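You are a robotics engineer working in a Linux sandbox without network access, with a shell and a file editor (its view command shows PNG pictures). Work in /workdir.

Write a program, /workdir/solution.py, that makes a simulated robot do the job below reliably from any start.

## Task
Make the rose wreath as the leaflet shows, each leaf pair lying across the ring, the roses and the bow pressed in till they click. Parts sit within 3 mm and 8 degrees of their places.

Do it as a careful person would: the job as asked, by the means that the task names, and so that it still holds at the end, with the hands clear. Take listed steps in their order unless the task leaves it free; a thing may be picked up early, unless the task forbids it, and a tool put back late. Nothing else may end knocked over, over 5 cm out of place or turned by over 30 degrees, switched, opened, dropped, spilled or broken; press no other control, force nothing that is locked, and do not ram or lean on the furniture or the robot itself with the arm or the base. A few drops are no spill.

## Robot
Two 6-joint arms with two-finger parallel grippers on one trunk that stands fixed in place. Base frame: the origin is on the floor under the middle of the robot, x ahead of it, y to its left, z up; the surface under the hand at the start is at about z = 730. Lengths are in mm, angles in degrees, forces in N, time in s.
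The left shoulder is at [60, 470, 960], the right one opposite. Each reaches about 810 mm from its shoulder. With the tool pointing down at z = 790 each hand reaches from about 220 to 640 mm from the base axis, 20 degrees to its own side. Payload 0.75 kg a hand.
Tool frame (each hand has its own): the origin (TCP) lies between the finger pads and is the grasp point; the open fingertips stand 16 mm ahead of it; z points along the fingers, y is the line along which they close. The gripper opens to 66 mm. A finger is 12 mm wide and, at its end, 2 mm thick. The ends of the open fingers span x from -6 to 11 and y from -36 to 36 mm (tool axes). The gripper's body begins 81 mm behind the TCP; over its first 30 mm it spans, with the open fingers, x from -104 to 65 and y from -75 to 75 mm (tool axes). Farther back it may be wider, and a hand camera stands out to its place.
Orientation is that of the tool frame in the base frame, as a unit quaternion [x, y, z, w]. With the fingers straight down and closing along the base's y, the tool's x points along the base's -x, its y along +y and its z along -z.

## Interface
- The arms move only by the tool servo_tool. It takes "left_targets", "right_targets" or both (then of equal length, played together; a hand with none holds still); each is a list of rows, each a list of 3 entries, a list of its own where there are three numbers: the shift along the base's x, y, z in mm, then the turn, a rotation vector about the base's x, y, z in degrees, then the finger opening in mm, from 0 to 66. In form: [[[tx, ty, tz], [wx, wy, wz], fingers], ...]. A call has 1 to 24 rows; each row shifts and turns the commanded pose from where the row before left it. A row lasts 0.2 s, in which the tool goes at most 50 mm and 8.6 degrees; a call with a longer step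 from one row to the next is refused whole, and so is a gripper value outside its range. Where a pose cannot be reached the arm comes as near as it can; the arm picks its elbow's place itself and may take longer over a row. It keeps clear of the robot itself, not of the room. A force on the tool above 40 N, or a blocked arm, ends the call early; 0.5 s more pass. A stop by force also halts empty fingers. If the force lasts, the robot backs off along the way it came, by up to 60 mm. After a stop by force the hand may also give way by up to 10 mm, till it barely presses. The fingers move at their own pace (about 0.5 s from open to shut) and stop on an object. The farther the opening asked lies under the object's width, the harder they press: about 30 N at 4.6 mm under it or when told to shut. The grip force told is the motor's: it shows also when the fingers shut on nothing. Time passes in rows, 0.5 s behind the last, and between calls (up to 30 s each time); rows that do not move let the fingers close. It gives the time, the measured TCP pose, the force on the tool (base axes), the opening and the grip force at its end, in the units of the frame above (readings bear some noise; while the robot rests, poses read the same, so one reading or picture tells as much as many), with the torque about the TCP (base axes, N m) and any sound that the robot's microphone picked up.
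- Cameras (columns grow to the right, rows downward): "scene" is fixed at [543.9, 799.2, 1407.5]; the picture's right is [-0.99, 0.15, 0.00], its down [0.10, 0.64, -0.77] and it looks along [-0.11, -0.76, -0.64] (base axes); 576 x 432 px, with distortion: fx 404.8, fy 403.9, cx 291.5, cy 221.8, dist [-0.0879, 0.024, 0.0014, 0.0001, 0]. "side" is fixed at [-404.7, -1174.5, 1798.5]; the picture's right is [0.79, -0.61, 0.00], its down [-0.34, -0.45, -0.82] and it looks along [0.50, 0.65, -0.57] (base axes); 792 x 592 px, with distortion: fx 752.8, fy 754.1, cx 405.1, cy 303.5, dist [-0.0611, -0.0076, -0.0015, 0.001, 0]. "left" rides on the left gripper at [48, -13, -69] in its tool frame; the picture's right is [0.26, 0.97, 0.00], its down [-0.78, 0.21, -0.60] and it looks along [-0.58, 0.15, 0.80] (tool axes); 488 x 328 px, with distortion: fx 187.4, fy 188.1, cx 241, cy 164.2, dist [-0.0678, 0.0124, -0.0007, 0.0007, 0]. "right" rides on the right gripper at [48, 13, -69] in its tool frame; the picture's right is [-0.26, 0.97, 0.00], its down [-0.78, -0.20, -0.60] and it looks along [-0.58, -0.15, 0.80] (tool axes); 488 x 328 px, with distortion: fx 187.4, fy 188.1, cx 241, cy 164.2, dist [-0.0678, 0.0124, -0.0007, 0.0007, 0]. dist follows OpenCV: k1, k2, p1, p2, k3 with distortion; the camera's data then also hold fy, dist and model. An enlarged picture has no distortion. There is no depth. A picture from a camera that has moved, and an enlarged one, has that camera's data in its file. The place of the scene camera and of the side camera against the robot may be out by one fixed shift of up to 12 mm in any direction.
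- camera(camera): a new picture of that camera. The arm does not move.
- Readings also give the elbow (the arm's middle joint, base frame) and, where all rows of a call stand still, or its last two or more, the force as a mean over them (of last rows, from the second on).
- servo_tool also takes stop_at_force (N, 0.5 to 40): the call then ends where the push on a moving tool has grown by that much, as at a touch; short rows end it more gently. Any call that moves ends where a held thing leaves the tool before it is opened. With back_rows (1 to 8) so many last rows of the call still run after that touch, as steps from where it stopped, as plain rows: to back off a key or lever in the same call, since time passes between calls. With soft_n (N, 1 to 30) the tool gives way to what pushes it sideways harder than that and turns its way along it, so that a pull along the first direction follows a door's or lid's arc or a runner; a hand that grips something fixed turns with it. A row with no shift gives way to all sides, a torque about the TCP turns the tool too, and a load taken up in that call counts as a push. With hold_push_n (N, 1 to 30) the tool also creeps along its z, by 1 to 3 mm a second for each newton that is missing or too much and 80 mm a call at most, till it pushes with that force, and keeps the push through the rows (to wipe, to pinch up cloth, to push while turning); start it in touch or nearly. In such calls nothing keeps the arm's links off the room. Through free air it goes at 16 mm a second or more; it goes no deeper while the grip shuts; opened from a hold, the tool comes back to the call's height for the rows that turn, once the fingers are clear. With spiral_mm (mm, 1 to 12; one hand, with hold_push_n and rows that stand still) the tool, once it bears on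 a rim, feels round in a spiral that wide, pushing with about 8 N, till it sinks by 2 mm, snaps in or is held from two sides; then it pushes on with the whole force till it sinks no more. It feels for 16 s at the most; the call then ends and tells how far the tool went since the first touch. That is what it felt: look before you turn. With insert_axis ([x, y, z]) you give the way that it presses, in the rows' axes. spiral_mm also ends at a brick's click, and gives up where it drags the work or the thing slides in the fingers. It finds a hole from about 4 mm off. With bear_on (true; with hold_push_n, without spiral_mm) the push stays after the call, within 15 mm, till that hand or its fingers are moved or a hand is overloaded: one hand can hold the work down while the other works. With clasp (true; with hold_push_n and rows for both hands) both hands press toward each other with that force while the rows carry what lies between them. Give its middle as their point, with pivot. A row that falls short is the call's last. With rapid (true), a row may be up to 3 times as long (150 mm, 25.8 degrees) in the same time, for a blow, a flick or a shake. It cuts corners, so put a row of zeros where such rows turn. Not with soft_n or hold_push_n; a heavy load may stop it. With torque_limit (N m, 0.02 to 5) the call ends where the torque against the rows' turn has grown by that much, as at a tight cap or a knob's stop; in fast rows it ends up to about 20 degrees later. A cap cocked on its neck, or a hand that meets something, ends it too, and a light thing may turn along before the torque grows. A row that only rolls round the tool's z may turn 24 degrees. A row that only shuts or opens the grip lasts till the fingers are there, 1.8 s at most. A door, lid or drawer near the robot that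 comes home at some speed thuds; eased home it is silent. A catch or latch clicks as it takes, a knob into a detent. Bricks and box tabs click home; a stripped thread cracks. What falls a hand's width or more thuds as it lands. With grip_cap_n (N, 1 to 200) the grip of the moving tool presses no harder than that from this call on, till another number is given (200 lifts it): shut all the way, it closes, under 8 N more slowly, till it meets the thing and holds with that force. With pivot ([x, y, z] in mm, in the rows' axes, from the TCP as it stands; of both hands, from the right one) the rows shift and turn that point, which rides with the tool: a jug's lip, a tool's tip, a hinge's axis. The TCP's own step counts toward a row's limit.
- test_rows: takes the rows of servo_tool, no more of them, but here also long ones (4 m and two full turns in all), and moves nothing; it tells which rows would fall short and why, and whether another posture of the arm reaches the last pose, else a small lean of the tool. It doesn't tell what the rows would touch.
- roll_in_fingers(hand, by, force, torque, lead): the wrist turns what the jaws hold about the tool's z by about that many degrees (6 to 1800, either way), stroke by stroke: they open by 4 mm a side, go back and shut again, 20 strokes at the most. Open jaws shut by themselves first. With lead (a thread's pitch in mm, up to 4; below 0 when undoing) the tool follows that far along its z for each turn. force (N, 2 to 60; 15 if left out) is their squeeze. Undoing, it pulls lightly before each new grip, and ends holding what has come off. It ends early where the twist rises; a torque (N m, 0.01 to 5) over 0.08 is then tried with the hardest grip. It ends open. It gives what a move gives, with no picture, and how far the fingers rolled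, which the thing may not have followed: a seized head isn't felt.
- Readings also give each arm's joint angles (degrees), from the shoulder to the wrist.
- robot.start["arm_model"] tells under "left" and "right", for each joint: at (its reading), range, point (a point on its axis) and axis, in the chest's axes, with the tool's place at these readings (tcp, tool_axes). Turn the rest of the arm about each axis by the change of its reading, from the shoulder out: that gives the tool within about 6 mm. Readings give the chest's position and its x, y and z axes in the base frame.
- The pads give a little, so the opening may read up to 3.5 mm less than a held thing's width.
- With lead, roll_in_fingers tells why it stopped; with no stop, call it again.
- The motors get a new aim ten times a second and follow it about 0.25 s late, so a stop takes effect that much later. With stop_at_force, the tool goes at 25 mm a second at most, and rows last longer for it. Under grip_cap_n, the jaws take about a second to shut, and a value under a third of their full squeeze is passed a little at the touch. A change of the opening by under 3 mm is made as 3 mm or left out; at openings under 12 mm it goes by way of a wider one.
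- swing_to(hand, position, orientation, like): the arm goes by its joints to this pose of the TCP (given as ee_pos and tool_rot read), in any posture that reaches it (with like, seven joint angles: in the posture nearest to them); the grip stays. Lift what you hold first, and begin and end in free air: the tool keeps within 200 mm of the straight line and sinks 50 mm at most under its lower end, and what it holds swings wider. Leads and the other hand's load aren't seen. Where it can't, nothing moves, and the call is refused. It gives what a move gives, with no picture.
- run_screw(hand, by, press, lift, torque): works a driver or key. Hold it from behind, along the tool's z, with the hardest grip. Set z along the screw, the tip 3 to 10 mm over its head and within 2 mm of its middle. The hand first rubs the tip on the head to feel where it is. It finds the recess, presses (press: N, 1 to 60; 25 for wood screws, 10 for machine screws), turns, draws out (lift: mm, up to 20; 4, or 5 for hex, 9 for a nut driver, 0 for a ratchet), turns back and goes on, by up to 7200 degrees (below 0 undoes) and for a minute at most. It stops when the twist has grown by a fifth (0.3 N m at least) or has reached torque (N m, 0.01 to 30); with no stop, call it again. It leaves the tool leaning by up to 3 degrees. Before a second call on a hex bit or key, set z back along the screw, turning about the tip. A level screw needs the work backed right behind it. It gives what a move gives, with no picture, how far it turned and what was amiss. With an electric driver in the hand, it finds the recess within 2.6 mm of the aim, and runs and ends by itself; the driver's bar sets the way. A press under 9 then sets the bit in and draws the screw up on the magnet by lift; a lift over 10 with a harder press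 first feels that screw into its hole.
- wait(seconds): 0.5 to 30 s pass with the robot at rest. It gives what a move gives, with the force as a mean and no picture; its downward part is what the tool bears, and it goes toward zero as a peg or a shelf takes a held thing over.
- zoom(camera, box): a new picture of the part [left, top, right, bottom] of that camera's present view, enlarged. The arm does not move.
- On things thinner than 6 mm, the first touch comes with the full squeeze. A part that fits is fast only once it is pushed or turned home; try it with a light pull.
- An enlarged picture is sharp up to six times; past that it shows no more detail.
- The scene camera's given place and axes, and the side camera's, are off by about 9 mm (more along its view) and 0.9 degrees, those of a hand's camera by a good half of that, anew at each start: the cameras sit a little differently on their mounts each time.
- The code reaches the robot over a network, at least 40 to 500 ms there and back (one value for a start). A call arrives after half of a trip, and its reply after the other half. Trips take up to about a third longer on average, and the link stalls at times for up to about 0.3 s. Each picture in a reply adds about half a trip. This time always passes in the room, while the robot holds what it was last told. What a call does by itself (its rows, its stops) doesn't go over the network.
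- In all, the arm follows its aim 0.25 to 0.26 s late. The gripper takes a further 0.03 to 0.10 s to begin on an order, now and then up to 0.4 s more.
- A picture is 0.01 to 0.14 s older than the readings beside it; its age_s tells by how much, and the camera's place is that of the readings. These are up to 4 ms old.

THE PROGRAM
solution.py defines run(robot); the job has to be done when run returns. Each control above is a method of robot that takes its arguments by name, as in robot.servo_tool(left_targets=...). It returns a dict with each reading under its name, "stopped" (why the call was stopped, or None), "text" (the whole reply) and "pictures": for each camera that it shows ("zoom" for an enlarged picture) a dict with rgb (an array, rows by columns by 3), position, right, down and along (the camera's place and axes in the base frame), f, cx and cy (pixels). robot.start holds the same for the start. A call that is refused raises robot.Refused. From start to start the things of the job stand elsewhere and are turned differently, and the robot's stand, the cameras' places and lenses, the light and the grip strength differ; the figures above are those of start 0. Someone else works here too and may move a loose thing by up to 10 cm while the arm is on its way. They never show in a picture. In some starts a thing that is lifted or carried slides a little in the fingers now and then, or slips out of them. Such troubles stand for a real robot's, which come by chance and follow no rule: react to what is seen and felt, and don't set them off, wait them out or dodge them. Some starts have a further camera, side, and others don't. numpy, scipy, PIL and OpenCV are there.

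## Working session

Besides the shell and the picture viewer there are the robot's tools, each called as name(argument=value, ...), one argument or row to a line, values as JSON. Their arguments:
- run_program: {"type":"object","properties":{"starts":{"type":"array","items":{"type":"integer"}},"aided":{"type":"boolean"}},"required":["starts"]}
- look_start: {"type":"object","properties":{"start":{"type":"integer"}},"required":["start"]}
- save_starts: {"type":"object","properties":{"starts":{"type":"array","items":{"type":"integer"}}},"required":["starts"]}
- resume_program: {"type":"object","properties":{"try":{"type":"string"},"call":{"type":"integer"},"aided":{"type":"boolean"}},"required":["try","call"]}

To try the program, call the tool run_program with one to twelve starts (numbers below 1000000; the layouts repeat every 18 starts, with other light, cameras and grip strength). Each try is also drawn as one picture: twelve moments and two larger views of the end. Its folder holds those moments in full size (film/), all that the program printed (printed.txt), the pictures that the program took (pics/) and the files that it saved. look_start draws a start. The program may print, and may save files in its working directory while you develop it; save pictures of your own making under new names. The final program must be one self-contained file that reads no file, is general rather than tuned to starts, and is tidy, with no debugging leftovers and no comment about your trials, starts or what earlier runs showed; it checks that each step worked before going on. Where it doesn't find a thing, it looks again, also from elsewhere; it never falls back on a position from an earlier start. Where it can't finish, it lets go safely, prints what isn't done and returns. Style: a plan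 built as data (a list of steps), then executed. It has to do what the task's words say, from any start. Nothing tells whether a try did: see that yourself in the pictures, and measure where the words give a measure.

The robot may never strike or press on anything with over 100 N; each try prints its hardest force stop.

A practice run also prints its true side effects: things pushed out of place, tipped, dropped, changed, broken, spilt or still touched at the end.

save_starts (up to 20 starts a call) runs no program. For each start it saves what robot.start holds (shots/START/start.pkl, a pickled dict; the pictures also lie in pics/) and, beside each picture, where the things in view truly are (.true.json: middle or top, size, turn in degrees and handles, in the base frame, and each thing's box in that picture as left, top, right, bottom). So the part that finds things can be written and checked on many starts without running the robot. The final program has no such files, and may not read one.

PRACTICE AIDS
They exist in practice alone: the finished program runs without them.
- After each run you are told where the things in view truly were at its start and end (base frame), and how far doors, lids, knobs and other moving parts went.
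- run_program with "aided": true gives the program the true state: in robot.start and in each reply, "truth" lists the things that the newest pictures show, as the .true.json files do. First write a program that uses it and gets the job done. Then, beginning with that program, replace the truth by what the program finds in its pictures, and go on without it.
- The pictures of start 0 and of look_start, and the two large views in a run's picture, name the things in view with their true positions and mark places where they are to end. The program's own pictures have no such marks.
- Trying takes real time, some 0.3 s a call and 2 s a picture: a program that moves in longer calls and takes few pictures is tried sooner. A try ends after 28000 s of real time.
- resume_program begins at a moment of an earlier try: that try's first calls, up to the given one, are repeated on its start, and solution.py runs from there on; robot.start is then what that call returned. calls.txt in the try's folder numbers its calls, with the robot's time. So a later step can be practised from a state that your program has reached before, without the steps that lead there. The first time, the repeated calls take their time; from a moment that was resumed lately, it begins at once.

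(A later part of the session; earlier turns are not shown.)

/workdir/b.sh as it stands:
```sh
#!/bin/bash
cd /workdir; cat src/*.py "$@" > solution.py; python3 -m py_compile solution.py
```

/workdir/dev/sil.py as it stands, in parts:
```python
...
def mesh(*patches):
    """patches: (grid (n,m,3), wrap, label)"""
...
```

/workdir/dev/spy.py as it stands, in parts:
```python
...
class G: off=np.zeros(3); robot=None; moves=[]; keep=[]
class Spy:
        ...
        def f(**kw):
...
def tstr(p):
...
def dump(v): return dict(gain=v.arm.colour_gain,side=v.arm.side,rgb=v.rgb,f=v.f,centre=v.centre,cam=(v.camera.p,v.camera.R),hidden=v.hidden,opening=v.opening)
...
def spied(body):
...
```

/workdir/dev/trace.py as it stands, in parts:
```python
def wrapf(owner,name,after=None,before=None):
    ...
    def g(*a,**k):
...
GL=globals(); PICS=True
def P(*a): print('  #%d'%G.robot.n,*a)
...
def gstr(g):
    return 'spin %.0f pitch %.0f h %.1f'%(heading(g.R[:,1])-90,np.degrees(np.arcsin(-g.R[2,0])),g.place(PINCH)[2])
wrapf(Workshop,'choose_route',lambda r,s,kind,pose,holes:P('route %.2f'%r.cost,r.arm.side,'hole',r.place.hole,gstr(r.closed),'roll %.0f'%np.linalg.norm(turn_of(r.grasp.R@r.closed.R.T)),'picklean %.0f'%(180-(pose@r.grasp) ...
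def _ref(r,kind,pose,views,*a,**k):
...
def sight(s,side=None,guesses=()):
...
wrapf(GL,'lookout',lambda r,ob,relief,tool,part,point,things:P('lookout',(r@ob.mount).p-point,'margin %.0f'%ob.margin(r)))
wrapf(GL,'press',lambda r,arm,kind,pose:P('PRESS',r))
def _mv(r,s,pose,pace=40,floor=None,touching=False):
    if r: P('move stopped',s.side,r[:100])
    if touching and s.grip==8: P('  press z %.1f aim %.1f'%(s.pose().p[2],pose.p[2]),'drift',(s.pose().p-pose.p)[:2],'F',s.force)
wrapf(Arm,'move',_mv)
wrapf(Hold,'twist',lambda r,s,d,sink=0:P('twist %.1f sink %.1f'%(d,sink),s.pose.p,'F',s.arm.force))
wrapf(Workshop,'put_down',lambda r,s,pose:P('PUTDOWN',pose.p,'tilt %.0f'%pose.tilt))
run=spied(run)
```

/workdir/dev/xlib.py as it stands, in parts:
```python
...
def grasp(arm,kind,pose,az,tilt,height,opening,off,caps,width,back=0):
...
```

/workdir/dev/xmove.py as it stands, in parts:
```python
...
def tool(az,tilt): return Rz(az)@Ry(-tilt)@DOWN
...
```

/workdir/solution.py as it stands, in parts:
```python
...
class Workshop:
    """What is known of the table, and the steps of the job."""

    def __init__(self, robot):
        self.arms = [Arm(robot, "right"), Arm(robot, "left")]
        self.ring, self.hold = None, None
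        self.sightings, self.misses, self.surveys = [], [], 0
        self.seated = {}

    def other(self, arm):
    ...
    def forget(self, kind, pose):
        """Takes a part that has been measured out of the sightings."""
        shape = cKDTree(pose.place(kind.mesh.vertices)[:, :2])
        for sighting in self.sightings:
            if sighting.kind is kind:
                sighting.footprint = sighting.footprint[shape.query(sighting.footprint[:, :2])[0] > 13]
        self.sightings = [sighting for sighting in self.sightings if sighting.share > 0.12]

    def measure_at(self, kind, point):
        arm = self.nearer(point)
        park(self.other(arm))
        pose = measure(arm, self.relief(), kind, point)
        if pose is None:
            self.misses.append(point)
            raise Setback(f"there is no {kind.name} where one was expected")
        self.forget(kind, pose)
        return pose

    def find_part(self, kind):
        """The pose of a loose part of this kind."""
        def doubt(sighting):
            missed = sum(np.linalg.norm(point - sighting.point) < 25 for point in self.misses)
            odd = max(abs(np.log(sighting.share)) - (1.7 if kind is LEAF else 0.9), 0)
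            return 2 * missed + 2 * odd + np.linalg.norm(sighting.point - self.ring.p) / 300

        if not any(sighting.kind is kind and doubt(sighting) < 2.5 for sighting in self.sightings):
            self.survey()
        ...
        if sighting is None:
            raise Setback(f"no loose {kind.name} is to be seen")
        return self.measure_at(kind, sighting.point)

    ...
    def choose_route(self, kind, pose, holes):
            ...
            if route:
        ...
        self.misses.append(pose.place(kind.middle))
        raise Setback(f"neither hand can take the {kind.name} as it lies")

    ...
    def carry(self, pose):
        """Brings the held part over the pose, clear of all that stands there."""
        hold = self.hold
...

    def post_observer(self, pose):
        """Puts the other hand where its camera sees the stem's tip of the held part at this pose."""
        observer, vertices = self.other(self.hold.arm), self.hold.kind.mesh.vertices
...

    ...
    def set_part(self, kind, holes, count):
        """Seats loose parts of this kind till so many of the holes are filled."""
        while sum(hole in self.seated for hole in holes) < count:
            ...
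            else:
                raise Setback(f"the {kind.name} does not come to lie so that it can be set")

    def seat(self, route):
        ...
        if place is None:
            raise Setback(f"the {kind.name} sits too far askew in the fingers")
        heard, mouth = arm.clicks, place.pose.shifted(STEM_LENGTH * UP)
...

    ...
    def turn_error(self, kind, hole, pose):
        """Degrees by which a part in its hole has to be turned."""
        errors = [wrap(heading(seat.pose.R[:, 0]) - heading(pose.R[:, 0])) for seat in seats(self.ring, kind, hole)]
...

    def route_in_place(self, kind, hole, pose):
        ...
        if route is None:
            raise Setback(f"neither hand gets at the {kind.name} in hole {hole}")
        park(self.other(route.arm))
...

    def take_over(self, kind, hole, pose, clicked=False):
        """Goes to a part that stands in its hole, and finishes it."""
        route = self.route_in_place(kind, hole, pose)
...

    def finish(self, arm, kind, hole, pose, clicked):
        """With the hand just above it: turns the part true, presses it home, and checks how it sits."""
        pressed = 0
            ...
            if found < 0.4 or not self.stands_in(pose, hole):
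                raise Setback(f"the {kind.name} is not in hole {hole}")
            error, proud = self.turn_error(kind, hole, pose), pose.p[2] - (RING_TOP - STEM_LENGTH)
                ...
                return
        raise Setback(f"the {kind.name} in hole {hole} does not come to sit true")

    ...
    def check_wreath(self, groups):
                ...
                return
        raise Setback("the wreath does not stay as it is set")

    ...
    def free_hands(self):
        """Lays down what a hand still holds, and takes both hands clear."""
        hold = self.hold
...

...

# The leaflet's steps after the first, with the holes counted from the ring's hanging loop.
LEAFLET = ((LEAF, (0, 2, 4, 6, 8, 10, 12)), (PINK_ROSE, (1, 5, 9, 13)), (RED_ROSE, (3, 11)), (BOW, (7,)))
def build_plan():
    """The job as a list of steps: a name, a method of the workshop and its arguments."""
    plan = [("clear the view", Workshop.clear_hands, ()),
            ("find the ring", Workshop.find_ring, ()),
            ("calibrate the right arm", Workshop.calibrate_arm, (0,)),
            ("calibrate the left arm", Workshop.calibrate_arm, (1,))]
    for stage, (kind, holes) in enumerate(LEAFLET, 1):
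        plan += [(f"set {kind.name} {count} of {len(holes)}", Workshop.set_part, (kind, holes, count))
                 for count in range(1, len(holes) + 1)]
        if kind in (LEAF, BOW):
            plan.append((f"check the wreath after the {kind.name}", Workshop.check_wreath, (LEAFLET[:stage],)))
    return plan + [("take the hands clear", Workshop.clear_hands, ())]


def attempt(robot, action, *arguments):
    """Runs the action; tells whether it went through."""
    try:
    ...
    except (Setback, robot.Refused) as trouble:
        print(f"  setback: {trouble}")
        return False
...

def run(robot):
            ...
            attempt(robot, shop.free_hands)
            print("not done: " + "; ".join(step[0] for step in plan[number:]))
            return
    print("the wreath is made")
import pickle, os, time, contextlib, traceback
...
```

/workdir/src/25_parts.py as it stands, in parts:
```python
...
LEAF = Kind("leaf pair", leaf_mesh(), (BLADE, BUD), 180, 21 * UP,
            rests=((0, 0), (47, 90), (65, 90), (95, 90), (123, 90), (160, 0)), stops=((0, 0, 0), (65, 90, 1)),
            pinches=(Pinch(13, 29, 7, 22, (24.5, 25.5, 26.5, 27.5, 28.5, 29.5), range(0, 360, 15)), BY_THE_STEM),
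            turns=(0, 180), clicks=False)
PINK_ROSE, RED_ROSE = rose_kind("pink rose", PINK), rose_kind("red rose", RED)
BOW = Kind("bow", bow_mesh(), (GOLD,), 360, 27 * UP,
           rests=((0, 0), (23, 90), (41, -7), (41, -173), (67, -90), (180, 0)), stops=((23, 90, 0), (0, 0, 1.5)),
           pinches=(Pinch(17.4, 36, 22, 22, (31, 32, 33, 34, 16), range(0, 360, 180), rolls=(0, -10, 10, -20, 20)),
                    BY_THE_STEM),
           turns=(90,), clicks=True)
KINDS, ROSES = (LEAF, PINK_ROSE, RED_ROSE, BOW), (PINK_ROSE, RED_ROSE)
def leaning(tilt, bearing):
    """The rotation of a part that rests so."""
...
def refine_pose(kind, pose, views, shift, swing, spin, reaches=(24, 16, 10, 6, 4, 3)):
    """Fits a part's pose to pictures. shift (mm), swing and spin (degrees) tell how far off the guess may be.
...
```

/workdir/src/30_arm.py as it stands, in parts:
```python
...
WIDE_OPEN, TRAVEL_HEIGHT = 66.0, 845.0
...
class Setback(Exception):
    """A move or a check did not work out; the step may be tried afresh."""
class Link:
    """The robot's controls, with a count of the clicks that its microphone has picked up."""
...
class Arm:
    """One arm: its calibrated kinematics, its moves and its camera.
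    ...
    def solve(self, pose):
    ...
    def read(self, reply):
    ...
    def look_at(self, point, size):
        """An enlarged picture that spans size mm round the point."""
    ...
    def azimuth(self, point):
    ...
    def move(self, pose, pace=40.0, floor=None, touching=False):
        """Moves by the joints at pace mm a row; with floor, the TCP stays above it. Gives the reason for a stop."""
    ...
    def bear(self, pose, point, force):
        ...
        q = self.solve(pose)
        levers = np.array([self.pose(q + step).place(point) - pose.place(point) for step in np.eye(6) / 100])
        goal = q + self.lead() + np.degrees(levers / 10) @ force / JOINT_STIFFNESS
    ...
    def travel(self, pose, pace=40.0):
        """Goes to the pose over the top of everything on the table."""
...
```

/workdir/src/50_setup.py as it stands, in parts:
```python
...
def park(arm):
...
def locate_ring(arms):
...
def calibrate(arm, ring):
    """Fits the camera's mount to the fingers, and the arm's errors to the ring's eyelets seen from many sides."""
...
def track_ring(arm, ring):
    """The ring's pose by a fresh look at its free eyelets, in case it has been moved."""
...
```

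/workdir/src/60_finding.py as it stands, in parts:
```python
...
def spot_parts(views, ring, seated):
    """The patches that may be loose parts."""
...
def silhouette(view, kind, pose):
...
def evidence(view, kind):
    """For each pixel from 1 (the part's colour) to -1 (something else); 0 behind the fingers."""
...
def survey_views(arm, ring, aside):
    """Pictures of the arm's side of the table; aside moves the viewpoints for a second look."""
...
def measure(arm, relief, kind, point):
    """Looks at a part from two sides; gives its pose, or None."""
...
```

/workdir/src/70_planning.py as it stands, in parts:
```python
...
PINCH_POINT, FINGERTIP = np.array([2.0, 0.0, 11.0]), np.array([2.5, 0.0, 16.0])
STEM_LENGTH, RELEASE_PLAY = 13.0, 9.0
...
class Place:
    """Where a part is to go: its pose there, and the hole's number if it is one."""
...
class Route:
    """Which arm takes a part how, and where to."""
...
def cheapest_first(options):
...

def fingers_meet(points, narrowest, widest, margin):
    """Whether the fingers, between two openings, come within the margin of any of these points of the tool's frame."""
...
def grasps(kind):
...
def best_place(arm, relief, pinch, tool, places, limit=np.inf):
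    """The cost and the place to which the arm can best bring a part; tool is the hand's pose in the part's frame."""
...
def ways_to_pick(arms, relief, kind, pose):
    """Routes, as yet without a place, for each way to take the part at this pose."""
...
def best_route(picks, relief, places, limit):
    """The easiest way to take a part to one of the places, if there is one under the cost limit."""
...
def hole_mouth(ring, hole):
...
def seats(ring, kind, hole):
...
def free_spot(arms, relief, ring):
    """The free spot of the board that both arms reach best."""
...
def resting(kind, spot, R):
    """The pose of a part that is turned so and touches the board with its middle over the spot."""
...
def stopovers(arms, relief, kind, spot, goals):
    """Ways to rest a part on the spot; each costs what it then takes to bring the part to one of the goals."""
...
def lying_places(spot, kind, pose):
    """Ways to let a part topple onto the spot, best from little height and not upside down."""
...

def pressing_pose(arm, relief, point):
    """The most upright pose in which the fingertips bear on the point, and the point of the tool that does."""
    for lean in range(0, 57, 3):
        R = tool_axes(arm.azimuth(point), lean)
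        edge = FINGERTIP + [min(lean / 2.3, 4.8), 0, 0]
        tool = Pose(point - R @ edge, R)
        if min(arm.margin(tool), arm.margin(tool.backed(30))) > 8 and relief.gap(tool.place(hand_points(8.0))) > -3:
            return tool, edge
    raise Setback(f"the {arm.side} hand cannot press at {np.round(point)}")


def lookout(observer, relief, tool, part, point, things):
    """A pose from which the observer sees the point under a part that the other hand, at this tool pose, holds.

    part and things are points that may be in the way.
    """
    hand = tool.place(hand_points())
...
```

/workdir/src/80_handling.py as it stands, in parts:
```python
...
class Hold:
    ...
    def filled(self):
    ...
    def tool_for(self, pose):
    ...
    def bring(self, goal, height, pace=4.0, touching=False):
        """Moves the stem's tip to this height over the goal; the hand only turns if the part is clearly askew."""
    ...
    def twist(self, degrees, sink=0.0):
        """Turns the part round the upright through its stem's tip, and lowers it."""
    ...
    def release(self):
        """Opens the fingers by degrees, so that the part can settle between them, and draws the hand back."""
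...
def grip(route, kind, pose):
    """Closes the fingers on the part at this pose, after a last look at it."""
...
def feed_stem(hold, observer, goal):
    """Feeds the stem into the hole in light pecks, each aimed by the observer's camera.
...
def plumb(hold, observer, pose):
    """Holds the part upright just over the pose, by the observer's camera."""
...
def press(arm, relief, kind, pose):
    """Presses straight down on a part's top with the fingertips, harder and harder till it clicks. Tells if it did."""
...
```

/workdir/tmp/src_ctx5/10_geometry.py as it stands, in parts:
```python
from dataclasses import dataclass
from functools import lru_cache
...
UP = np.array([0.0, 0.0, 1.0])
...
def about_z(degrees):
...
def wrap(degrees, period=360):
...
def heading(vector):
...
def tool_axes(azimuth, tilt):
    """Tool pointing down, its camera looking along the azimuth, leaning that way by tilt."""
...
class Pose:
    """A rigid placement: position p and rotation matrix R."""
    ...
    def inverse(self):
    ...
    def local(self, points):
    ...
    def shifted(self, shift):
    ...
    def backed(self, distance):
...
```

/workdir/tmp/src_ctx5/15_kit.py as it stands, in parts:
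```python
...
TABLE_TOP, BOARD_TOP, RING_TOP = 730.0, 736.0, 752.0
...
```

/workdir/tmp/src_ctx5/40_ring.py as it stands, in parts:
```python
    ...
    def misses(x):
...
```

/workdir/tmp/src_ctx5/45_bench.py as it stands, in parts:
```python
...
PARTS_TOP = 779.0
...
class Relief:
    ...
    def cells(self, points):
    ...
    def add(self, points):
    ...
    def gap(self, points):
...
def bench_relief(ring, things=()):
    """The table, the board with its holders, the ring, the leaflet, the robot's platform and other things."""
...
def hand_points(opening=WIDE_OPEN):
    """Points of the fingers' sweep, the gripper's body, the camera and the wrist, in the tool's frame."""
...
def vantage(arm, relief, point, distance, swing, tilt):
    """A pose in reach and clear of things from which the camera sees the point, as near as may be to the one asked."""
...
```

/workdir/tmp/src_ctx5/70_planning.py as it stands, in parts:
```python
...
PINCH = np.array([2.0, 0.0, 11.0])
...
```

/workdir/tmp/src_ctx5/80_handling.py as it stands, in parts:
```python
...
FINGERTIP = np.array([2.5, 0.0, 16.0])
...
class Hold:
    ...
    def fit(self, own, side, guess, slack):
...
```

```bash
cd /workdir; python3 - <<'EOF'
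p='src/30_arm.py'; s=open(p).read()
s=s.replace("self.pose(q + step).place(point) - pose.place(point) for","self.pose(q + step).place(point) - self.pose(q).place(point) for")
open(p,'w').write(s)
EOF
cat > src/90_job.py <<'EOF'
# ---------------------------------------------------------------- the job

EASY_ROUTE, HARDEST_ROUTE, STOPOVER_COST, TOPPLING_COST = 4.5, 36.0, 3.0, 16.0
TURN_TOLERANCE, HEIGHT_TOLERANCE = 3.5, 2.2
ATTEMPTS, PRESSES = 12, 5


class Workshop:
    """What is known of the table, and the steps of the job."""

    def __init__(self, robot):
        self.link = Link(robot)
        self.arms = [Arm(self.link, "right"), Arm(self.link, "left")]
        self.ring, self.hold = None, None
        self.sightings, self.misses, self.surveys = [], [], 0
        self.seated, self.clicked, self.presses = {}, set(), Counter()

    def other(self, arm):
        return self.arms[1 - self.arms.index(arm)]

    def nearer(self, point):
        return min(self.arms, key=lambda arm: np.linalg.norm(arm.shoulder - point))

    def arm_for(self, point):
        """The arm that is nearer to the point, with the other one out of its way."""
        arm = self.nearer(point)
        park(self.other(arm))
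        return arm

    def seated_parts(self):
        return [(kind, self.ring @ pose) for kind, pose in self.seated.values()]

    def things(self, loose=True):
        return ([sighting.footprint for sighting in self.sightings if loose]
                + [pose.place(kind.mesh.vertices) for kind, pose in self.seated_parts()])

    def relief(self, loose=True):
        return bench_relief(self.ring, self.things(loose))

    def unclicked(self):
        return [hole for hole, (kind, _) in self.seated.items() if kind.clicks and hole not in self.clicked]

    # -------- getting ready

    def clear_hands(self):
        for arm in self.arms[::-1]:
            park(arm)

    def find_ring(self):
        self.ring = locate_ring(self.arms)

    def calibrate_arm(self, index):
        calibrate(self.arms[index], self.ring)

    # -------- finding a part

    def survey(self):
        views = []
        self.clear_hands()
        for arm in self.arms:
            arm.grip = WIDE_OPEN
            views += survey_views(arm, self.ring, (0, -120, 60, -240)[self.surveys % 4])
            park(arm)
        self.surveys += 1
        self.sightings = spot_parts(views, self.ring, self.seated_parts())

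    def forget(self, kind, pose):
        """Takes a part that has been measured out of the sightings."""
        shape = cKDTree(pose.place(kind.mesh.surface)[:, :2])
        for sighting in self.sightings:
            margin = 13 if sighting.kind is kind else 5
            sighting.footprint = sighting.footprint[shape.query(sighting.footprint[:, :2])[0] > margin]
        self.sightings = [sighting for sighting in self.sightings if sighting.share > 0.12]

    def missed(self, point):
        return sum(np.linalg.norm((miss - point)[:2]) < 25 for miss in self.misses)

    def measure_at(self, kind, point):
        self.misses.append(point)
        pose = measure(self.arm_for(point), self.relief(), kind, point)
        if pose is None:
            raise Setback(f"there is no {kind.name} where one was expected")
        self.misses.pop()
        self.forget(kind, pose)
        return pose

    def find_part(self, kind):
        """The pose of a loose part of this kind."""
        def doubt(sighting):
            odd = max(abs(np.log(sighting.share)) - (1.7 if kind is LEAF else 0.9), 0)
            return 2 * self.missed(sighting.point) + 2 * odd + np.linalg.norm(sighting.point - self.ring.p) / 300

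        if not any(sighting.kind is kind and doubt(sighting) < 2.5 for sighting in self.sightings):
            self.survey()
        sighting = min((sighting for sighting in self.sightings if sighting.kind is kind), key=doubt, default=None)
        if sighting is None:
            raise Setback(f"no loose {kind.name} is to be seen")
        return self.measure_at(kind, sighting.point)

    # -------- moving a part

    def choose_route(self, kind, pose, holes, stops):
        """Straight to the farthest hole that is easy to reach; else the easiest way, with one more stop or without."""
        relief, shoulder, middle = self.relief(), self.nearer(pose.p).shoulder, pose.place(kind.middle)
        holes = sorted(holes, key=lambda hole: -np.linalg.norm(hole_mouth(self.ring, hole) - shoulder))
        goals = [seats(self.ring, kind, hole) for hole in holes]
        picks = ways_to_pick(self.arms, self.relief(loose=self.missed(middle) < 2), kind, pose)
        for places in goals:
            route = best_route(picks, relief, places, EASY_ROUTE)
            if route:
                return route
        spot = free_spot(self.arms, relief, self.ring)
        places = sum(goals, []) + dearer(stopovers(self.arms, relief, kind, spot, goals[0]), STOPOVER_COST + 2 * stops)
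        route = best_route(picks, relief, places + dearer(lying_places(spot, kind, pose), TOPPLING_COST), HARDEST_ROUTE)
        if route is None:
            self.misses.append(middle)
            raise Setback(f"neither hand can take the {kind.name} as it lies")
        return route

    def pick(self, route, kind, pose):
        park(self.other(route.arm))
        self.hold = grip(route, kind, pose)
        route.arm.move(route.arm.pose().shifted(22 * UP), pace=5)
        route.arm.move(route.arm.pose().shifted(35 * UP), pace=12)
        self.hold.sight(guesses=[route.grasp.closed.inverse()])

    def carry(self, pose):
        """Brings the held part over the pose, clear of all that stands there."""
        hold = self.hold
        lowest = pose.place(hold.kind.mesh.vertices)[:, 2].min()
        hold.arm.travel(hold.tool_for(pose.shifted((PARTS_TOP + 8 - lowest) * UP)), pace=25)
        hold.sight()

    def post_observer(self, pose):
        """Puts the other hand where its camera sees the stem's tip of the held part at this pose."""
        observer, vertices = self.other(self.hold.arm), self.hold.kind.mesh.vertices
        part = pose.place(vertices[vertices[:, 2] > STEM_LENGTH])
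        observer.grip = WIDE_OPEN
        observer.travel(lookout(observer, self.relief(), self.hold.tool_for(pose), part, pose.p + 2 * UP, self.things()))
        return observer

    def let_go(self):
        hold, self.hold = self.hold, None
        hold.release()

    def put_down(self, pose):
        self.carry(pose)
        if pose.tilt < 1:
            plumb(self.hold, self.post_observer(pose), pose)
        else:
            self.hold.bring(pose, 8, pace=6)
        self.hold.bring(pose, -1.5, pace=2, touching=True)
        self.let_go()

    def set_part(self, kind, holes, count):
        """Seats loose parts of this kind till so many of the holes are filled."""
        while sum(hole in self.seated for hole in holes) < count:
            free = [hole for hole in holes if hole not in self.seated]
            pose = self.find_part(kind)
            for stops in range(6):
                hole = next((hole for hole in free if self.stands_in(pose, hole)), None)
                if hole is not None:
                    self.take_over(kind, hole, pose)
                    break
                route = self.choose_route(kind, pose, free, stops)
                self.pick(route, kind, pose)
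                if route.place.hole is not None:
                    self.seat(route.place.hole)
                    break
                self.put_down(route.place.pose)
                pose = self.measure_at(kind, route.place.pose.place(kind.middle))
            else:
                raise Setback(f"the {kind.name} does not come to lie so that it can be set")

    def seat(self, hole):
        hold, arm, kind = self.hold, self.hold.arm, self.hold.kind
        _, place = best_place(arm, self.relief(), hold.pinch, hold.held.inverse(), seats(self.ring, kind, hole))
        if place is None:
            raise Setback(f"the {kind.name} sits too far askew in the fingers")
        heard, mouth = self.link.clicks, place.pose.shifted(STEM_LENGTH * UP)
        self.carry(mouth)
        mouth = feed_stem(hold, self.post_observer(mouth), mouth)
        askew = wrap(heading(mouth.R[:, 0]) - heading(hold.pose.R[:, 0]))
        hold.twist(askew if kind not in ROSES and abs(askew) > 1.5 else 0, hold.pose.p[2] - (RING_TOP - 10.5))
        pose = Pose(mouth.p - hold.offset - STEM_LENGTH * UP, about_z(heading(hold.pose.R[:, 0])))
        self.let_go()
        self.presses[hole] = 0
        self.clicked = self.clicked | {hole} if self.link.clicks > heard else self.clicked - {hole}
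        self.finish(arm, kind, hole, pose)

    # -------- a part that is in its hole

    def stands_in(self, pose, hole):
        off = pose.p - hole_mouth(self.ring, hole)
        return pose.tilt < 15 and np.linalg.norm(off[:2]) < 11 and off[2] < -4

    def turn_error(self, kind, hole, pose):
        """Degrees by which a part in its hole has to be turned."""
        errors = [wrap(heading(seat.pose.R[:, 0]) - heading(pose.R[:, 0])) for seat in seats(self.ring, kind, hole)]
        return 0.0 if kind in ROSES else min(errors, key=abs)

    def turn_true(self, kind, hole, pose):
        """Grips a part in its hole and turns it as it is to sit. Gives the arm and the part's new pose."""
        relief, turned = self.relief(), Place(Pose(pose.p, about_z(self.turn_error(kind, hole, pose)) @ pose.R), hole)
        route = best_route(ways_to_pick(self.arms, relief, kind, pose), relief, [turned], HARDEST_ROUTE)
        if route is None:
            raise Setback(f"neither hand gets at the {kind.name} in hole {hole}")
        park(self.other(route.arm))
        hold = grip(route, kind, pose)
        try:
            hold.sight()
            hold.twist(self.turn_error(kind, hole, hold.pose))
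            return route.arm, hold.pose
        finally:
            hold.release()

    def take_over(self, kind, hole, pose):
        """Goes to a part that stands in its hole, and finishes it."""
        self.seated.pop(hole, None)
        arm = self.arm_for(pose.p)
        arm.grip = WIDE_OPEN
        arm.travel(pressing_pose(arm, self.relief(), pose.place(kind.crown))[0].backed(30))
        self.finish(arm, kind, hole, pose)

    def finish(self, arm, kind, hole, pose):
        """With the hand just above it: turns the part true, presses it home, and checks how it sits."""
        allowed = min(self.presses[hole] + 2, PRESSES)
        for _ in range(7):
            pose, found = refine_pose(kind, pose, [arm.look_at(pose.place(kind.middle), 115)], (3, 3, 2), 2, 6)
            if found < 0.4 or not self.stands_in(pose, hole):
                raise Setback(f"the {kind.name} is not in hole {hole}")
            home = hole in self.clicked if kind.clicks else pose.p[2] < RING_TOP - STEM_LENGTH + HEIGHT_TOLERANCE
            if abs(self.turn_error(kind, hole, pose)) > TURN_TOLERANCE:
                arm, pose = self.turn_true(kind, hole, pose)
            elif not home and self.presses[hole] < allowed:
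                arm = self.arm_for(pose.p)
                self.presses[hole] += 1
                if press(arm, self.relief(), kind, pose):
                    self.clicked.add(hole)
            else:
                seat = seats(self.ring, kind, hole)[0].pose
                self.seated[hole] = kind, self.ring.inverse() @ Pose(seat.p, about_z(heading(pose.R[:, 0])))
                return
        raise Setback(f"the {kind.name} in hole {hole} does not come to sit true")

    def look_over(self):
        """The pose of each seated part as it is now; None where it is not made out in its hole."""
        poses = {}
        for arm in self.arms:
            park(self.other(arm))
            arm.grip = WIDE_OPEN
            arm.travel(vantage(arm, self.relief(), self.ring.place([0, 45 * arm.sign, 0]), 300, 0, 0))
            for hole, (kind, pose) in zip(self.seated, self.seated_parts()):
                if self.ring.local(pose.p)[1] * arm.sign > -arm.sign:
                    view = arm.look_at(pose.place(kind.middle), 115)
                    fits = [refine_pose(kind, pose @ Pose(R=about_z(spin)), [view], (3, 3, 1), 2, 8) for spin in (0, 18, -18)]
                    pose, found = max(fits, key=lambda fit: fit[1])
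                    poses[hole] = pose if found > 0.35 and self.stands_in(pose, hole) else None
        return poses

    def check_wreath(self, groups):
        """Looks at all that is set so far, and mends what is turned, lost or not yet clicked in."""
        for _ in range(4):
            sound = True
            for hole, pose in self.look_over().items():
                kind, expected = self.seated[hole]
                if pose is None:
                    point = (self.ring @ expected).place(kind.middle)
                    pose = measure(self.arm_for(point), self.relief(), kind, point)
                if pose is None or not self.stands_in(pose, hole):
                    del self.seated[hole]
                    sound = False
                elif (abs(self.turn_error(kind, hole, pose)) > TURN_TOLERANCE + 1.5
                      or hole in self.unclicked() and self.presses[hole] < PRESSES):
                    self.take_over(kind, hole, pose)
                    sound = False
            for kind, holes in groups:
                sound &= all(hole in self.seated for hole in holes)
                self.set_part(kind, holes, len(holes))
            if sound:
                return
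        raise Setback("the wreath does not stay as it is set")

    # -------- after a setback

    def free_hands(self):
        """Lays down what a hand still holds, and takes both hands clear."""
        hold = self.hold
        if hold is not None and hold.filled:
            park(self.other(hold.arm))
            relief = self.relief()
            places = lying_places(free_spot(self.arms, relief, self.ring), hold.kind, hold.pose)
            _, place = best_place(hold.arm, relief, hold.pinch, hold.held.inverse(), places)
            if place is not None:
                hold.arm.travel(hold.tool_for(place.pose.shifted(45 * UP)), pace=25)
                hold.arm.move(hold.tool_for(place.pose.shifted(2 * UP)), pace=5, touching=True)
            self.let_go()
        self.hold = None
        self.clear_hands()

    def recover(self):
        self.free_hands()
        if self.surveys:
            self.ring = track_ring(self.nearer(self.ring.p), self.ring)
            self.survey()


# The leaflet's steps after the first, with the holes counted from the ring's hanging loop.
LEAFLET = ((LEAF, (0, 2, 4, 6, 8, 10, 12)), (PINK_ROSE, (1, 5, 9, 13)), (RED_ROSE, (3, 11)), (BOW, (7,)))


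def build_plan():
    """The job as a list of steps: a name, a method of the workshop and its arguments."""
    plan = [("clear the view", Workshop.clear_hands, ()),
            ("find the ring", Workshop.find_ring, ()),
            ("calibrate the right arm", Workshop.calibrate_arm, (0,)),
            ("calibrate the left arm", Workshop.calibrate_arm, (1,))]
    for stage, (kind, holes) in enumerate(LEAFLET, 1):
        plan += [(f"set {kind.name} {count} of {len(holes)}", Workshop.set_part, (kind, holes, count))
                 for count in range(1, len(holes) + 1)]
        if kind in (LEAF, BOW):
            plan.append((f"check the wreath after the {kind.name}", Workshop.check_wreath, (LEAFLET[:stage],)))
    return plan + [("take the hands clear", Workshop.clear_hands, ())]


def attempt(robot, action, *arguments):
    """Runs the action; tells whether it went through."""
    try:
        action(*arguments)
    except (Setback, robot.Refused) as trouble:
        print(f"  setback: {trouble}")
        return False
    return True


def run(robot):
    shop, plan = Workshop(robot), build_plan()
    for number, (name, action, arguments) in enumerate(plan):
        print(name)
        for _ in range(ATTEMPTS):
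            if attempt(robot, action, shop, *arguments):
                break
            attempt(robot, shop.recover)
        else:
            attempt(robot, shop.free_hands)
            print("not done: " + "; ".join(step[0] for step in plan[number:]))
            return
    if shop.unclicked():
        print(f"not done: no click was heard from the parts in holes {shop.unclicked()}")
    else:
        print("the wreath is made")
EOF
python3 - <<'EOF'
p='/workdir/src/10_geometry.py'; s=open(p).read()
s=s.replace("from dataclasses import dataclass","from collections import Counter\nfrom dataclasses import dataclass")
open(p,'w').write(s)
p='/workdir/src/70_planning.py'; s=open(p).read()
s=s.replace('''def fingers_meet(''','''def dearer(places, cost):
    return [Place(place.pose, place.hole, place.cost + cost) for place in places]


def fingers_meet(''',1)
open(p,'w').write(s)
p='/workdir/dev/trace.py'; s=open(p).read()
s=s.replace("g.place(PINCH)","g.place(PINCH_POINT)")
s=s.replace("lambda r,s,kind,pose,holes:P('route","lambda r,s,kind,pose,holes,stops:P('route").replace("r.closed","r.grasp.closed").replace("r.grasp.R@","r.grasp.open.R@").replace("pose@r.grasp)","pose@r.grasp.open)").replace(",r.place.pose.p))",",r.place.pose.p,'tilt %.0f w %.0f'%(r.place.pose.tilt,r.grasp.pinch.width)))")
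s=s.replace("lambda r,arm,kind,pose:P('PRESS',r))","lambda r,arm,relief,kind,pose:P('PRESS',r,arm.side,'lean %.0f'%(180-arm.pose().tilt),tstr(pose.p+20*UP)))")
s=s.replace("""    if touching and s.grip==8: P('  press z %.1f aim %.1f'%(s.pose().p[2],pose.p[2]),'drift',(s.pose().p-pose.p)[:2],'F',s.force)
""","")
s=s.replace("run=spied(run)","""wrapf(Arm,'bear',lambda r,s,pose,pt,f:P('  bear %d z %.1f'%(-f[2],s.pose().place(pt)[2]),'drift',(s.pose().place(pt)-pose.place(pt))[:2],'F',s.force,r or ''))
def _col(r,kind,pose,views):
    ar=sum((silhouette(v,kind,pose)*~v.hidden).sum() for v in views)
    P('colours',r,np.array([sum((silhouette(v,kind,pose)*evidence(v,o)).sum() for v in views)/ar for o in KINDS])*10)
wrapf(GL,'has_own_colour',_col)
wrapf(GL,'track_ring',lambda r,arm,ring:P('track',r.p-ring.p,'%.1f'%heading(r.R[:,0])))
def _sp(r,views,ring,seated): G.keep.append(dict(n=G.robot.n,views=[dump(v) for v in views],ring=(ring.p,ring.R),seated=[(k.name,p.p,p.R) for k,p in seated],truth=G.robot.truth,off=G.off))
wrapf(GL,'spot_parts',_sp)
run=spied(run)""")
open(p,'w').write(s)
EOF
cat > dev/mc.py <<'EOF'
exec(open('/workdir/dev/lib.py').read())
import time
st=pickle.load(open('/workdir/shots/0/start.pkl','rb'))
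class R: start=st
def shop_at(x,y):
    s=Workshop(R); s.ring=Pose([x,y,752]); return s
def gstr(g):
    return 'spin %.0f pitch %.0f h %.1f'%(heading(g.R[:,1])-90,np.degrees(np.arctan2(-g.R[2,0],-g.R[2,2])),g.place(PINCH_POINT)[2])
def seat_all(s,holes):
    for kind,hs in LEAFLET:
        for h in hs:
            if h in holes: s.seated[h]=kind,s.ring.inverse()@seats(s.ring,kind,h)[0].pose
EOF
cat > tmp/t1.py <<'EOF'
exec(open('/workdir/dev/mc.py').read())
for k in KINDS: print(k.name,[sum(g.pinch is p for g in grasps(k)) for p in k.pinches],k.crown)
for xy in ((519,-50),(469,-100),(519,100),(419,100)):
  s=shop_at(*xy)
  for kind,holes,pre in ((LEAF,(2,),()),(LEAF,(0,),()),(PINK_ROSE,(1,),(0,2,4,6,8,10,12)),(PINK_ROSE,(13,),(0,2,4,6,8,10,12)),(RED_ROSE,(11,),(0,1,2,4,5,6,8,9,10,12,13)),(BOW,(7,),(0,1,2,3,4,5,6,8,9,10,11,12,13))):
    s.seated={}; seat_all(s,pre)
    pose=resting(kind,s.ring.place([-60,-310 if kind is LEAF else 315,-16]),about_z(40)@leaning(*kind.rests[1 if kind is not LEAF else 2]))
    msg=''
    for stops in range(4):
        t=time.time()
        try: r=s.choose_route(kind,pose,holes,stops)
        except Setback as e: msg+=str(e); break
        msg+=' | %.1f %s %s tilt %.0f (%.0fs)'%(r.cost,r.arm.side[0],gstr(r.grasp.closed),r.place.pose.tilt,time.time()-t)
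        if r.place.hole is not None:
            a=s.nearer(r.place.pose.p); msg+=' press %.0f'%(180-pressing_pose(a,s.relief(),r.place.pose.place(kind.crown))[0].tilt); break
        pose=r.place.pose
    print(xy,kind.name[:4],holes,msg)
EOF
python3 tmp/t1.py
```

```text
leaf pair [408, 234] [ 0.  0. 33.]
pink rose [240] [ 0.   0.  38.9]
red rose [240] [ 0.   0.  38.9]
bow [230, 216] [ 0.   0.  34.9]
(519, -50) leaf (2,) neither hand can take the leaf pair as it lies
(519, -50) leaf (0,) neither hand can take the leaf pair as it lies
(519, -50) pink (1,) neither hand can take the pink rose as it lies
(519, -50) pink (13,) neither hand can take the pink rose as it lies
(519, -50) red  (11,) neither hand can take the red rose as it lies
(519, -50) bow (7,)  | 2.6 l spin -180 pitch -22 h 33.0 tilt 0 (0s) press 0
(469, -100) leaf (2,) neither hand can take the leaf pair as it lies
(469, -100) leaf (0,) neither hand can take the leaf pair as it lies
(469, -100) pink (1,) neither hand can take the pink rose as it lies
(469, -100) pink (13,) neither hand can take the pink rose as it lies
(469, -100) red  (11,) neither hand can take the red rose as it lies
(469, -100) bow (7,)  | 3.1 l spin -180 pitch -22 h 33.0 tilt 0 (0s) press 0
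(519, 100) leaf (2,) neither hand can take the leaf pair as it lies
(519, 100) leaf (0,) neither hand can take the leaf pair as it lies
(519, 100) pink (1,) neither hand can take the pink rose as it lies
(519, 100) pink (13,) neither hand can take the pink rose as it lies
(519, 100) red  (11,) neither hand can take the red rose as it lies
(519, 100) bow (7,)  | 0.8 l spin 0 pitch -6 h 32.0 tilt 0 (0s) press 0
(419, 100) leaf (2,) neither hand can take the leaf pair as it lies
(419, 100) leaf (0,) neither hand can take the leaf pair as it lies
(419, 100) pink (1,) neither hand can take the pink rose as it lies
(419, 100) pink (13,) neither hand can take the pink rose as it lies
(419, 100) red  (11,) neither hand can take the red rose as it lies
(419, 100) bow (7,)  | 0.8 l spin 0 pitch -6 h 32.0 tilt 0 (0s) press 0
```

```bash
cd /workdir; sed -i 's/\[-60,-310 if kind is LEAF else 315,-16\]/[60,-290,-16] if kind is LEAF else [0,215,-16]/' tmp/t1.py; python3 tmp/t1.py
```

```text
leaf pair [408, 234] [ 0.  0. 33.]
pink rose [240] [ 0.   0.  38.9]
red rose [240] [ 0.   0.  38.9]
bow [230, 216] [ 0.   0.  34.9]
(519, -50) leaf (2,)  | 10.7 r spin 90 pitch -50 h 26.5 tilt 65 (1s) | 3.7 l spin -90 pitch 40 h 27.5 tilt 0 (0s) press 36
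(519, -50) leaf (0,)  | 11.9 r spin -75 pitch 44 h 28.5 tilt 0 (0s) | 4.2 r spin -150 pitch 40 h 25.5 tilt 0 (0s) press 42Traceback (most recent call last):
  File "/workdir/tmp/t1.py", line 15, in <module>
    a=s.nearer(r.place.pose.p); msg+=' press %.0f'%(180-pressing_pose(a,s.relief(),r.place.pose.place(kind.crown))[0].tilt); break
                                                        ~~~~~~~~~~~~~^^^^^^^^^^^^^^^^^^^^^^^^^^^^^^^^^^^^^^^^^^^^^
  File "/workdir/src/70_planning.py", line 181, in pressing_pose
    raise Setback(f"the {arm.side} hand cannot press at {np.round(point)}")
Setback: the right hand cannot press at [609.  -7. 778.]
```

```bash
cd /workdir; cat > tmp/t2.py <<'EOF'
exec(open('/workdir/dev/mc.py').read())
s=shop_at(519,-50); seat_all(s,(0,2,4,6,8,10,12)); rel=s.relief()
for pt in ([609,-7,778],[609,-93,778]):
  point=np.array(pt,float); arm=s.nearer(point)
  for lean in range(24,64,3):
    R_=tool_axes(arm.azimuth(point),lean); edge=FINGERTIP+[4.8,0,0]; tool=Pose(point-R_@edge,R_)
    print(lean,arm.solve(tool).round(),'%.1f %.1f gap %.1f'%(arm.margin(tool),arm.margin(tool.backed(30)),rel.gap(tool.place(hand_points(8.)))))
print(st['arm_model']['left']['range'])
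EOF
python3 tmp/t2.py
```

```text
24 [40. 88.  0.  0. 68.  0.] -14.0 -14.0 gap 26.0
27 [40. 89.  0. -0. 64.  0.] -14.0 -14.0 gap 26.0
30 [40. 89.  0. -0. 61. -0.] -14.0 -1.8 gap 26.0
33 [40. 90.  0.  0. 57. -0.] -14.0 4.3 gap 26.0
36 [40. 81. 20.  0. 44. -0.] -1.6 7.8 gap 26.0
39 [40. 77. 28. -0. 36.  0.] 1.9 10.2 gap 26.0
42 [40. 75. 34.  0. 29. -0.] 4.2 12.0 gap 26.0
45 [40. 73. 39. -0. 23.  0.] 5.9 13.4 gap 26.0
48 [40. 72. 43. -0. 17. -0.] 7.1 7.5 gap 26.0
51 [40. 71. 47.  0. 11. -0.] 5.3 1.8 gap 22.2
54 [40. 71. 50. -0.  6.  0.] -0.2 -3.8 gap 17.2
57 [40. 70. 52.  0.  0. -0.] -5.5 -15.0 gap 12.2
60 [  40.   70.   54. -180.    5.  180.] -15.0 -15.0 gap 7.3
63 [  40.   71.   56. -180.   10. -180.] -15.0 -15.0 gap 2.4
24 [34. 73. 30. -0. 53. -0.] 5.7 11.9 gap 26.0
27 [34. 70. 37.  0. 46. -0.] 8.7 14.8 gap 26.0
30 [34. 68. 43. -0. 39.  0.] 11.0 17.1 gap 26.0
33 [34. 66. 48.  0. 33. -0.] 12.8 18.9 gap 26.0
36 [34. 65. 52.  0. 27. -0.] 14.3 20.4 gap 26.0
39 [34. 64. 56.  0. 22. -0.] 15.5 14.7 gap 26.0
42 [34. 63. 59.  0. 16.  0.] 10.3 9.0 gap 26.0
45 [34. 62. 62.  0. 11. -0.] 4.9 3.4 gap 26.0
48 [34. 62. 65. -0.  6. -0.] -0.4 -2.1 gap 25.8
51 [34. 61. 67.  0.  0. -0.] -5.6 -15.0 gap 20.9
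54 [  34.   61.   69. -180.    5.  180.] -15.0 -15.0 gap 15.9
57 [  34.   62.   71.  180.   10. -180.] -15.0 -15.0 gap 11.0
60 [  34.   62.   73.  180.   15. -180.] -15.0 -15.0 gap 6.0
63 [  34.   63.   74.  180.   20. -180.] -15.0 -15.0 gap 1.1
[[-175.0, 175.0], [-104.0, 70.0], [0.0, 0.0], [2.0, 178.0], [-175.0, 175.0], [-105.0, 126.0], [-175.0, 175.0]]
```

```bash
cd /workdir; python3 - <<'EOF'
p='/workdir/src/70_planning.py'; s=open(p).read()
a=s.index('def pressing_pose'); b=s.index('def lookout')
s=s[:a]+'''def pressing_pose(arm, relief, point):
    """An upright and easy pose in which the fingertips bear on the point, and the point of the tool that does."""
    options = []
    for lean in range(0, 55, 3):
        R = tool_axes(arm.azimuth(point), lean)
        edge = FINGERTIP + [min(lean / 2.3, 4.8), 0, 0]
        tool = Pose(point - R @ edge, R)
        margin = min(arm.margin(tool), arm.margin(tool.backed(30)) + 2)
        if margin > 1 and relief.gap(tool.place(hand_points(8.0))) > -3:
            options.append((lean / 30 + (max(13 - margin, 0) / 8) ** 2, lean, tool, edge))
    if not options:
        raise Setback(f"the {arm.side} hand cannot press at {np.round(point)}")
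    return min(options)[2:]


'''+s[b:]
open(p,'w').write(s)
EOF
python3 tmp/t1.py; ./b.sh dev/spy.py dev/trace.py
```

```text
leaf pair [408, 234] [ 0.  0. 33.]
pink rose [240] [ 0.   0.  38.9]
red rose [240] [ 0.   0.  38.9]
bow [230, 216] [ 0.   0.  34.9]
(519, -50) leaf (2,)  | 10.7 r spin 90 pitch -50 h 26.5 tilt 65 (1s) | 3.7 l spin -90 pitch 40 h 27.5 tilt 0 (0s) press 39
(519, -50) leaf (0,)  | 11.9 r spin -75 pitch 44 h 28.5 tilt 0 (0s) | 4.2 r spin -150 pitch 40 h 25.5 tilt 0 (0s) press 45
(519, -50) pink (1,)  | 15.4 l spin 0 pitch -29 h 27.0 tilt 0 (1s) | 5.9 r spin -36 pitch 44 h 27.0 tilt 0 (1s) press 48
(519, -50) pink (13,)  | 5.0 l spin -180 pitch 55 h 27.0 tilt 55 (1s) | 1.9 r spin 0 pitch -35 h 27.0 tilt 0 (0s) press 30
(519, -50) red  (11,)  | 4.3 l spin -180 pitch 55 h 27.0 tilt 55 (2s) | 1.3 r spin 0 pitch -29 h 27.0 tilt 0 (0s) press 3
(519, -50) bow (7,)  | 3.8 l spin -180 pitch -22 h 33.0 tilt 0 (0s) press 0
(469, -100) leaf (2,)  | 7.6 r spin 90 pitch -35 h 26.5 tilt 0 (1s) | 1.4 r spin -180 pitch 24 h 24.5 tilt 0 (0s) press 27
(469, -100) leaf (0,)  | 3.9 r spin 90 pitch -35 h 26.5 tilt 0 (0s) press 18
(469, -100) pink (1,)  | 5.0 l spin -180 pitch 55 h 27.0 tilt 55 (1s) | 1.9 r spin -180 pitch 35 h 27.0 tilt 0 (0s) press 24
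(469, -100) pink (13,)  | 4.2 l spin -180 pitch 55 h 27.0 tilt 55 (1s) | 1.2 r spin 0 pitch -29 h 27.0 tilt 0 (0s) press 9
(469, -100) red  (11,)  | 4.2 l spin -180 pitch 55 h 27.0 tilt 55 (1s) | 1.2 r spin 0 pitch -29 h 27.0 tilt 0 (0s) press 0
(469, -100) bow (7,)  | 4.4 l spin -180 pitch -22 h 33.0 tilt 0 (0s) press 0
(519, 100) leaf (2,)  | 9.2 r spin -255 pitch -50 h 27.5 tilt 0 (1s) | 1.3 l spin -15 pitch -22 h 24.5 tilt 0 (0s) press 9
(519, 100) leaf (0,)  | 10.2 r spin -255 pitch -50 h 27.5 tilt 0 (0s) | 2.3 l spin -15 pitch -29 h 24.5 tilt 0 (0s) press 33
(519, 100) pink (1,)  | 1.3 l spin 0 pitch -29 h 27.0 tilt 0 (0s) press 21
(519, 100) pink (13,)  | 2.8 l spin -180 pitch 40 h 27.0 tilt 0 (0s) press 39
(519, 100) red  (11,)  | 2.1 l spin -180 pitch 35 h 27.0 tilt 0 (0s) press 33
(519, 100) bow (7,)  | 0.8 l spin -180 pitch -6 h 32.0 tilt 0 (0s) press 0
(419, 100) leaf (2,)  | 6.6 r spin -90 pitch 30 h 27.5 tilt 0 (1s) | 0.2 l spin -180 pitch 10 h 24.5 tilt 0 (0s) press 0
(419, 100) leaf (0,)  | 6.7 r spin 90 pitch -35 h 26.5 tilt 0 (1s) | 0.5 l spin -180 pitch -14 h 24.5 tilt 0 (0s) press 6
(419, 100) pink (1,)  | 1.2 l spin 0 pitch -29 h 27.0 tilt 0 (0s) press 0
(419, 100) pink (13,)  | 1.4 l spin 0 pitch -35 h 27.0 tilt 0 (0s) press 12
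(419, 100) red  (11,)  | 1.2 l spin -180 pitch 30 h 27.0 tilt 0 (0s) press 12
(419, 100) bow (7,)  | 0.7 l spin 0 pitch 2 h 31.0 tilt 0 (0s) press 0
```

```bash
cd /workdir; cat > tmp/t2.py <<'EOF'
exec(open('/workdir/dev/mc.py').read())
s=shop_at(519,-50); seat_all(s,(0,2,4,6,8,10,12)); rel=s.relief(); kind=PINK_ROSE
spot=free_spot(s.arms,rel,s.ring); print(spot)
goals=seats(s.ring,kind,1)
E=cheapest_first(Route(g.cost+best_place(a,rel,g.pinch,g.closed,goals)[0],a,g) for a in s.arms for g in grasps(kind))
for e in E[:30]: print('%.1f'%e.cost,e.arm.side,gstr(e.grasp.closed))
P=stopovers(s.arms,rel,kind,spot,goals)
print(np.array([p.cost for p in P[:180:5]]).round(1))
pose=resting(kind,s.ring.place([0,215,-16]),about_z(40)@leaning(55,0))
picks=ways_to_pick(s.arms,rel,kind,pose)
for p in picks[:20]: print('%.1f'%p.cost,p.arm.side,gstr(p.grasp.closed),best_place(p.arm,rel,p.grasp.pinch,p.grasp.closed,P[:180])[0])
EOF
python3 tmp/t2.py
```

```text
[384.  70. 736.]
4.3 right spin -216 pitch 44 h 27.0
4.3 right spin -36 pitch 44 h 27.0
5.1 left spin -252 pitch 55 h 27.0
5.1 left spin -72 pitch 55 h 27.0
[14. 14. 14. 14. 14. 14. 14. 14. 14. 14. 14. 14. 14. 14. 14. 14. 14. 14. 14. 14. 14. 14. 14. 14. 14. 14. 14. 14. 14. 14. 14. 14. 14. 14. 14. 14.]
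0.0 left spin 0 pitch -50 h 27.0 14.020408163265307
0.1 left spin -180 pitch 55 h 27.0 14.0
0.1 left spin -180 pitch 44 h 27.0 14.098775510204081
0.2 left spin -180 pitch 40 h 27.0 14.183673469387756
0.3 left spin 0 pitch -35 h 27.0 14.326530612244898
0.3 left spin -180 pitch 35 h 27.0 14.326530612244898
0.5 left spin -180 pitch 30 h 27.0 14.510204081632653
0.6 left spin 0 pitch -29 h 27.0 14.551836734693879
0.7 left spin -180 pitch 70 h 27.0 14.183673469387756
0.8 left spin 0 pitch -70 h 27.0 14.183673469387756
0.8 left spin -180 pitch 24 h 27.0 14.784489795918368
0.9 left spin 0 pitch -22 h 27.0 14.888979591836735
1.3 left spin -180 pitch 17 h 27.0 15.178775510204082
1.5 left spin 0 pitch -14 h 27.0 15.372244897959185
```

```bash
cd /workdir; cat > tmp/t2.py <<'EOF'
exec(open('/workdir/dev/mc.py').read())
s=shop_at(519,-50); seat_all(s,(0,2,4,6,8,10,12)); rel=s.relief(); kind=PINK_ROSE
foot=seats(s.ring,kind,1)[0].pose.p
T=cKDTree(np.vstack([p.place(k.mesh.surface) for k,p in s.seated_parts()]))
for arm in s.arms:
 print(arm.side,arm.azimuth(foot))
 for pitch in (40,44,48,52):
  line=''
  for d in range(-24,25,6):
    R_=tool_axes(arm.azimuth(foot)+d,pitch); tool=Pose(foot+29*UP-R_@PINCH_POINT,R_)
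    m=min(arm.margin(tool),arm.margin(tool.backed(45))+2,arm.margin(tool.shifted(60*UP))+2)
    pts=tool.place(hand_points(53.)); gaps=pts[:,2]-rel.heights[rel.cells(pts)]
    line+=' | %3.0f %3.0f %3.1f'%(m,gaps.min(),T.query(pts)[0].min())
  print(pitch,line)
print([(gstr(g.closed)) for g in grasps(kind) if abs(np.degrees(np.arctan2(-g.closed.R[2,0],-g.closed.R[2,2]))-44)<1])
EOF
python3 tmp/t2.py
```

```text
right 40.15526060912716
40  |  -5  -1 2.2 |  -2  -1 2.4 |  -0  -3 2.6 |   1  -1 2.1 |   1   1 2.5 |   1   2 4.5 |  -0   3 4.2 |  -2   2 3.8 |  -5   2 4.3
44  |  -2  -2 1.3 |   1  -2 2.0 |   2  -3 2.3 |   3  -2 1.6 |   3  -2 1.2 |   3   1 3.3 |   2   3 4.1 |   1   2 3.7 |  -2   0 4.2
48  |   0  -3 0.5 |   2  -3 1.7 |   4  -4 2.0 |   5  -3 0.8 |   5  -3 0.1 |   5  -0 2.2 |   4   2 3.8 |   2   2 3.6 |   0   0 4.1
52  |   1  -4 0.7 |   3  -4 1.5 |   5  -5 1.7 |   3  -4 0.3 |  -1  -4 1.2 |   3  -1 1.1 |   5   1 2.1 |   3   2 3.6 |   1   0 3.9
left -40.96366503007731
40  | -14   9 14.2 |  -7   9 15.7 |  -4   9 13.2 |  -3   9 11.1 |  -2   9 9.3 |  -3   6 8.1 |  -4   4 6.9 |  -7   2 5.8 | -14   0 5.1
44  |  -6   9 13.3 |  -3   9 13.9 |  -1   9 13.3 |   0   9 11.3 |   1   9 9.6 |   0   7 8.1 |  -1   5 7.0 |  -3   2 5.7 |  -6   0 5.0
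48  |  -3   9 12.0 |  -0   9 11.4 |   1   9 11.2 |   2   9 11.4 |   3   9 9.9 |   2   7 8.2 |   1   5 6.9 |  -0   3 5.7 |  -3   0 4.8
52  |  -2   9 10.0 |   1   5 6.4 |   2   3 4.0 |   3   3 5.0 |   1   5 5.4 |   3   2 3.2 |   2   3 4.7 |   1   3 5.7 |  -2   0 4.6
['spin 0 pitch 44 h 27.0', 'spin 36 pitch 44 h 27.0', 'spin 72 pitch 44 h 27.0', 'spin -252 pitch 44 h 27.0', 'spin -216 pitch 44 h 27.0', 'spin -180 pitch 44 h 27.0', 'spin -144 pitch 44 h 27.0', 'spin -108 pitch 44 h 27.0', 'spin -72 pitch 44 h 27.0', 'spin -36 pitch 44 h 27.0']
```

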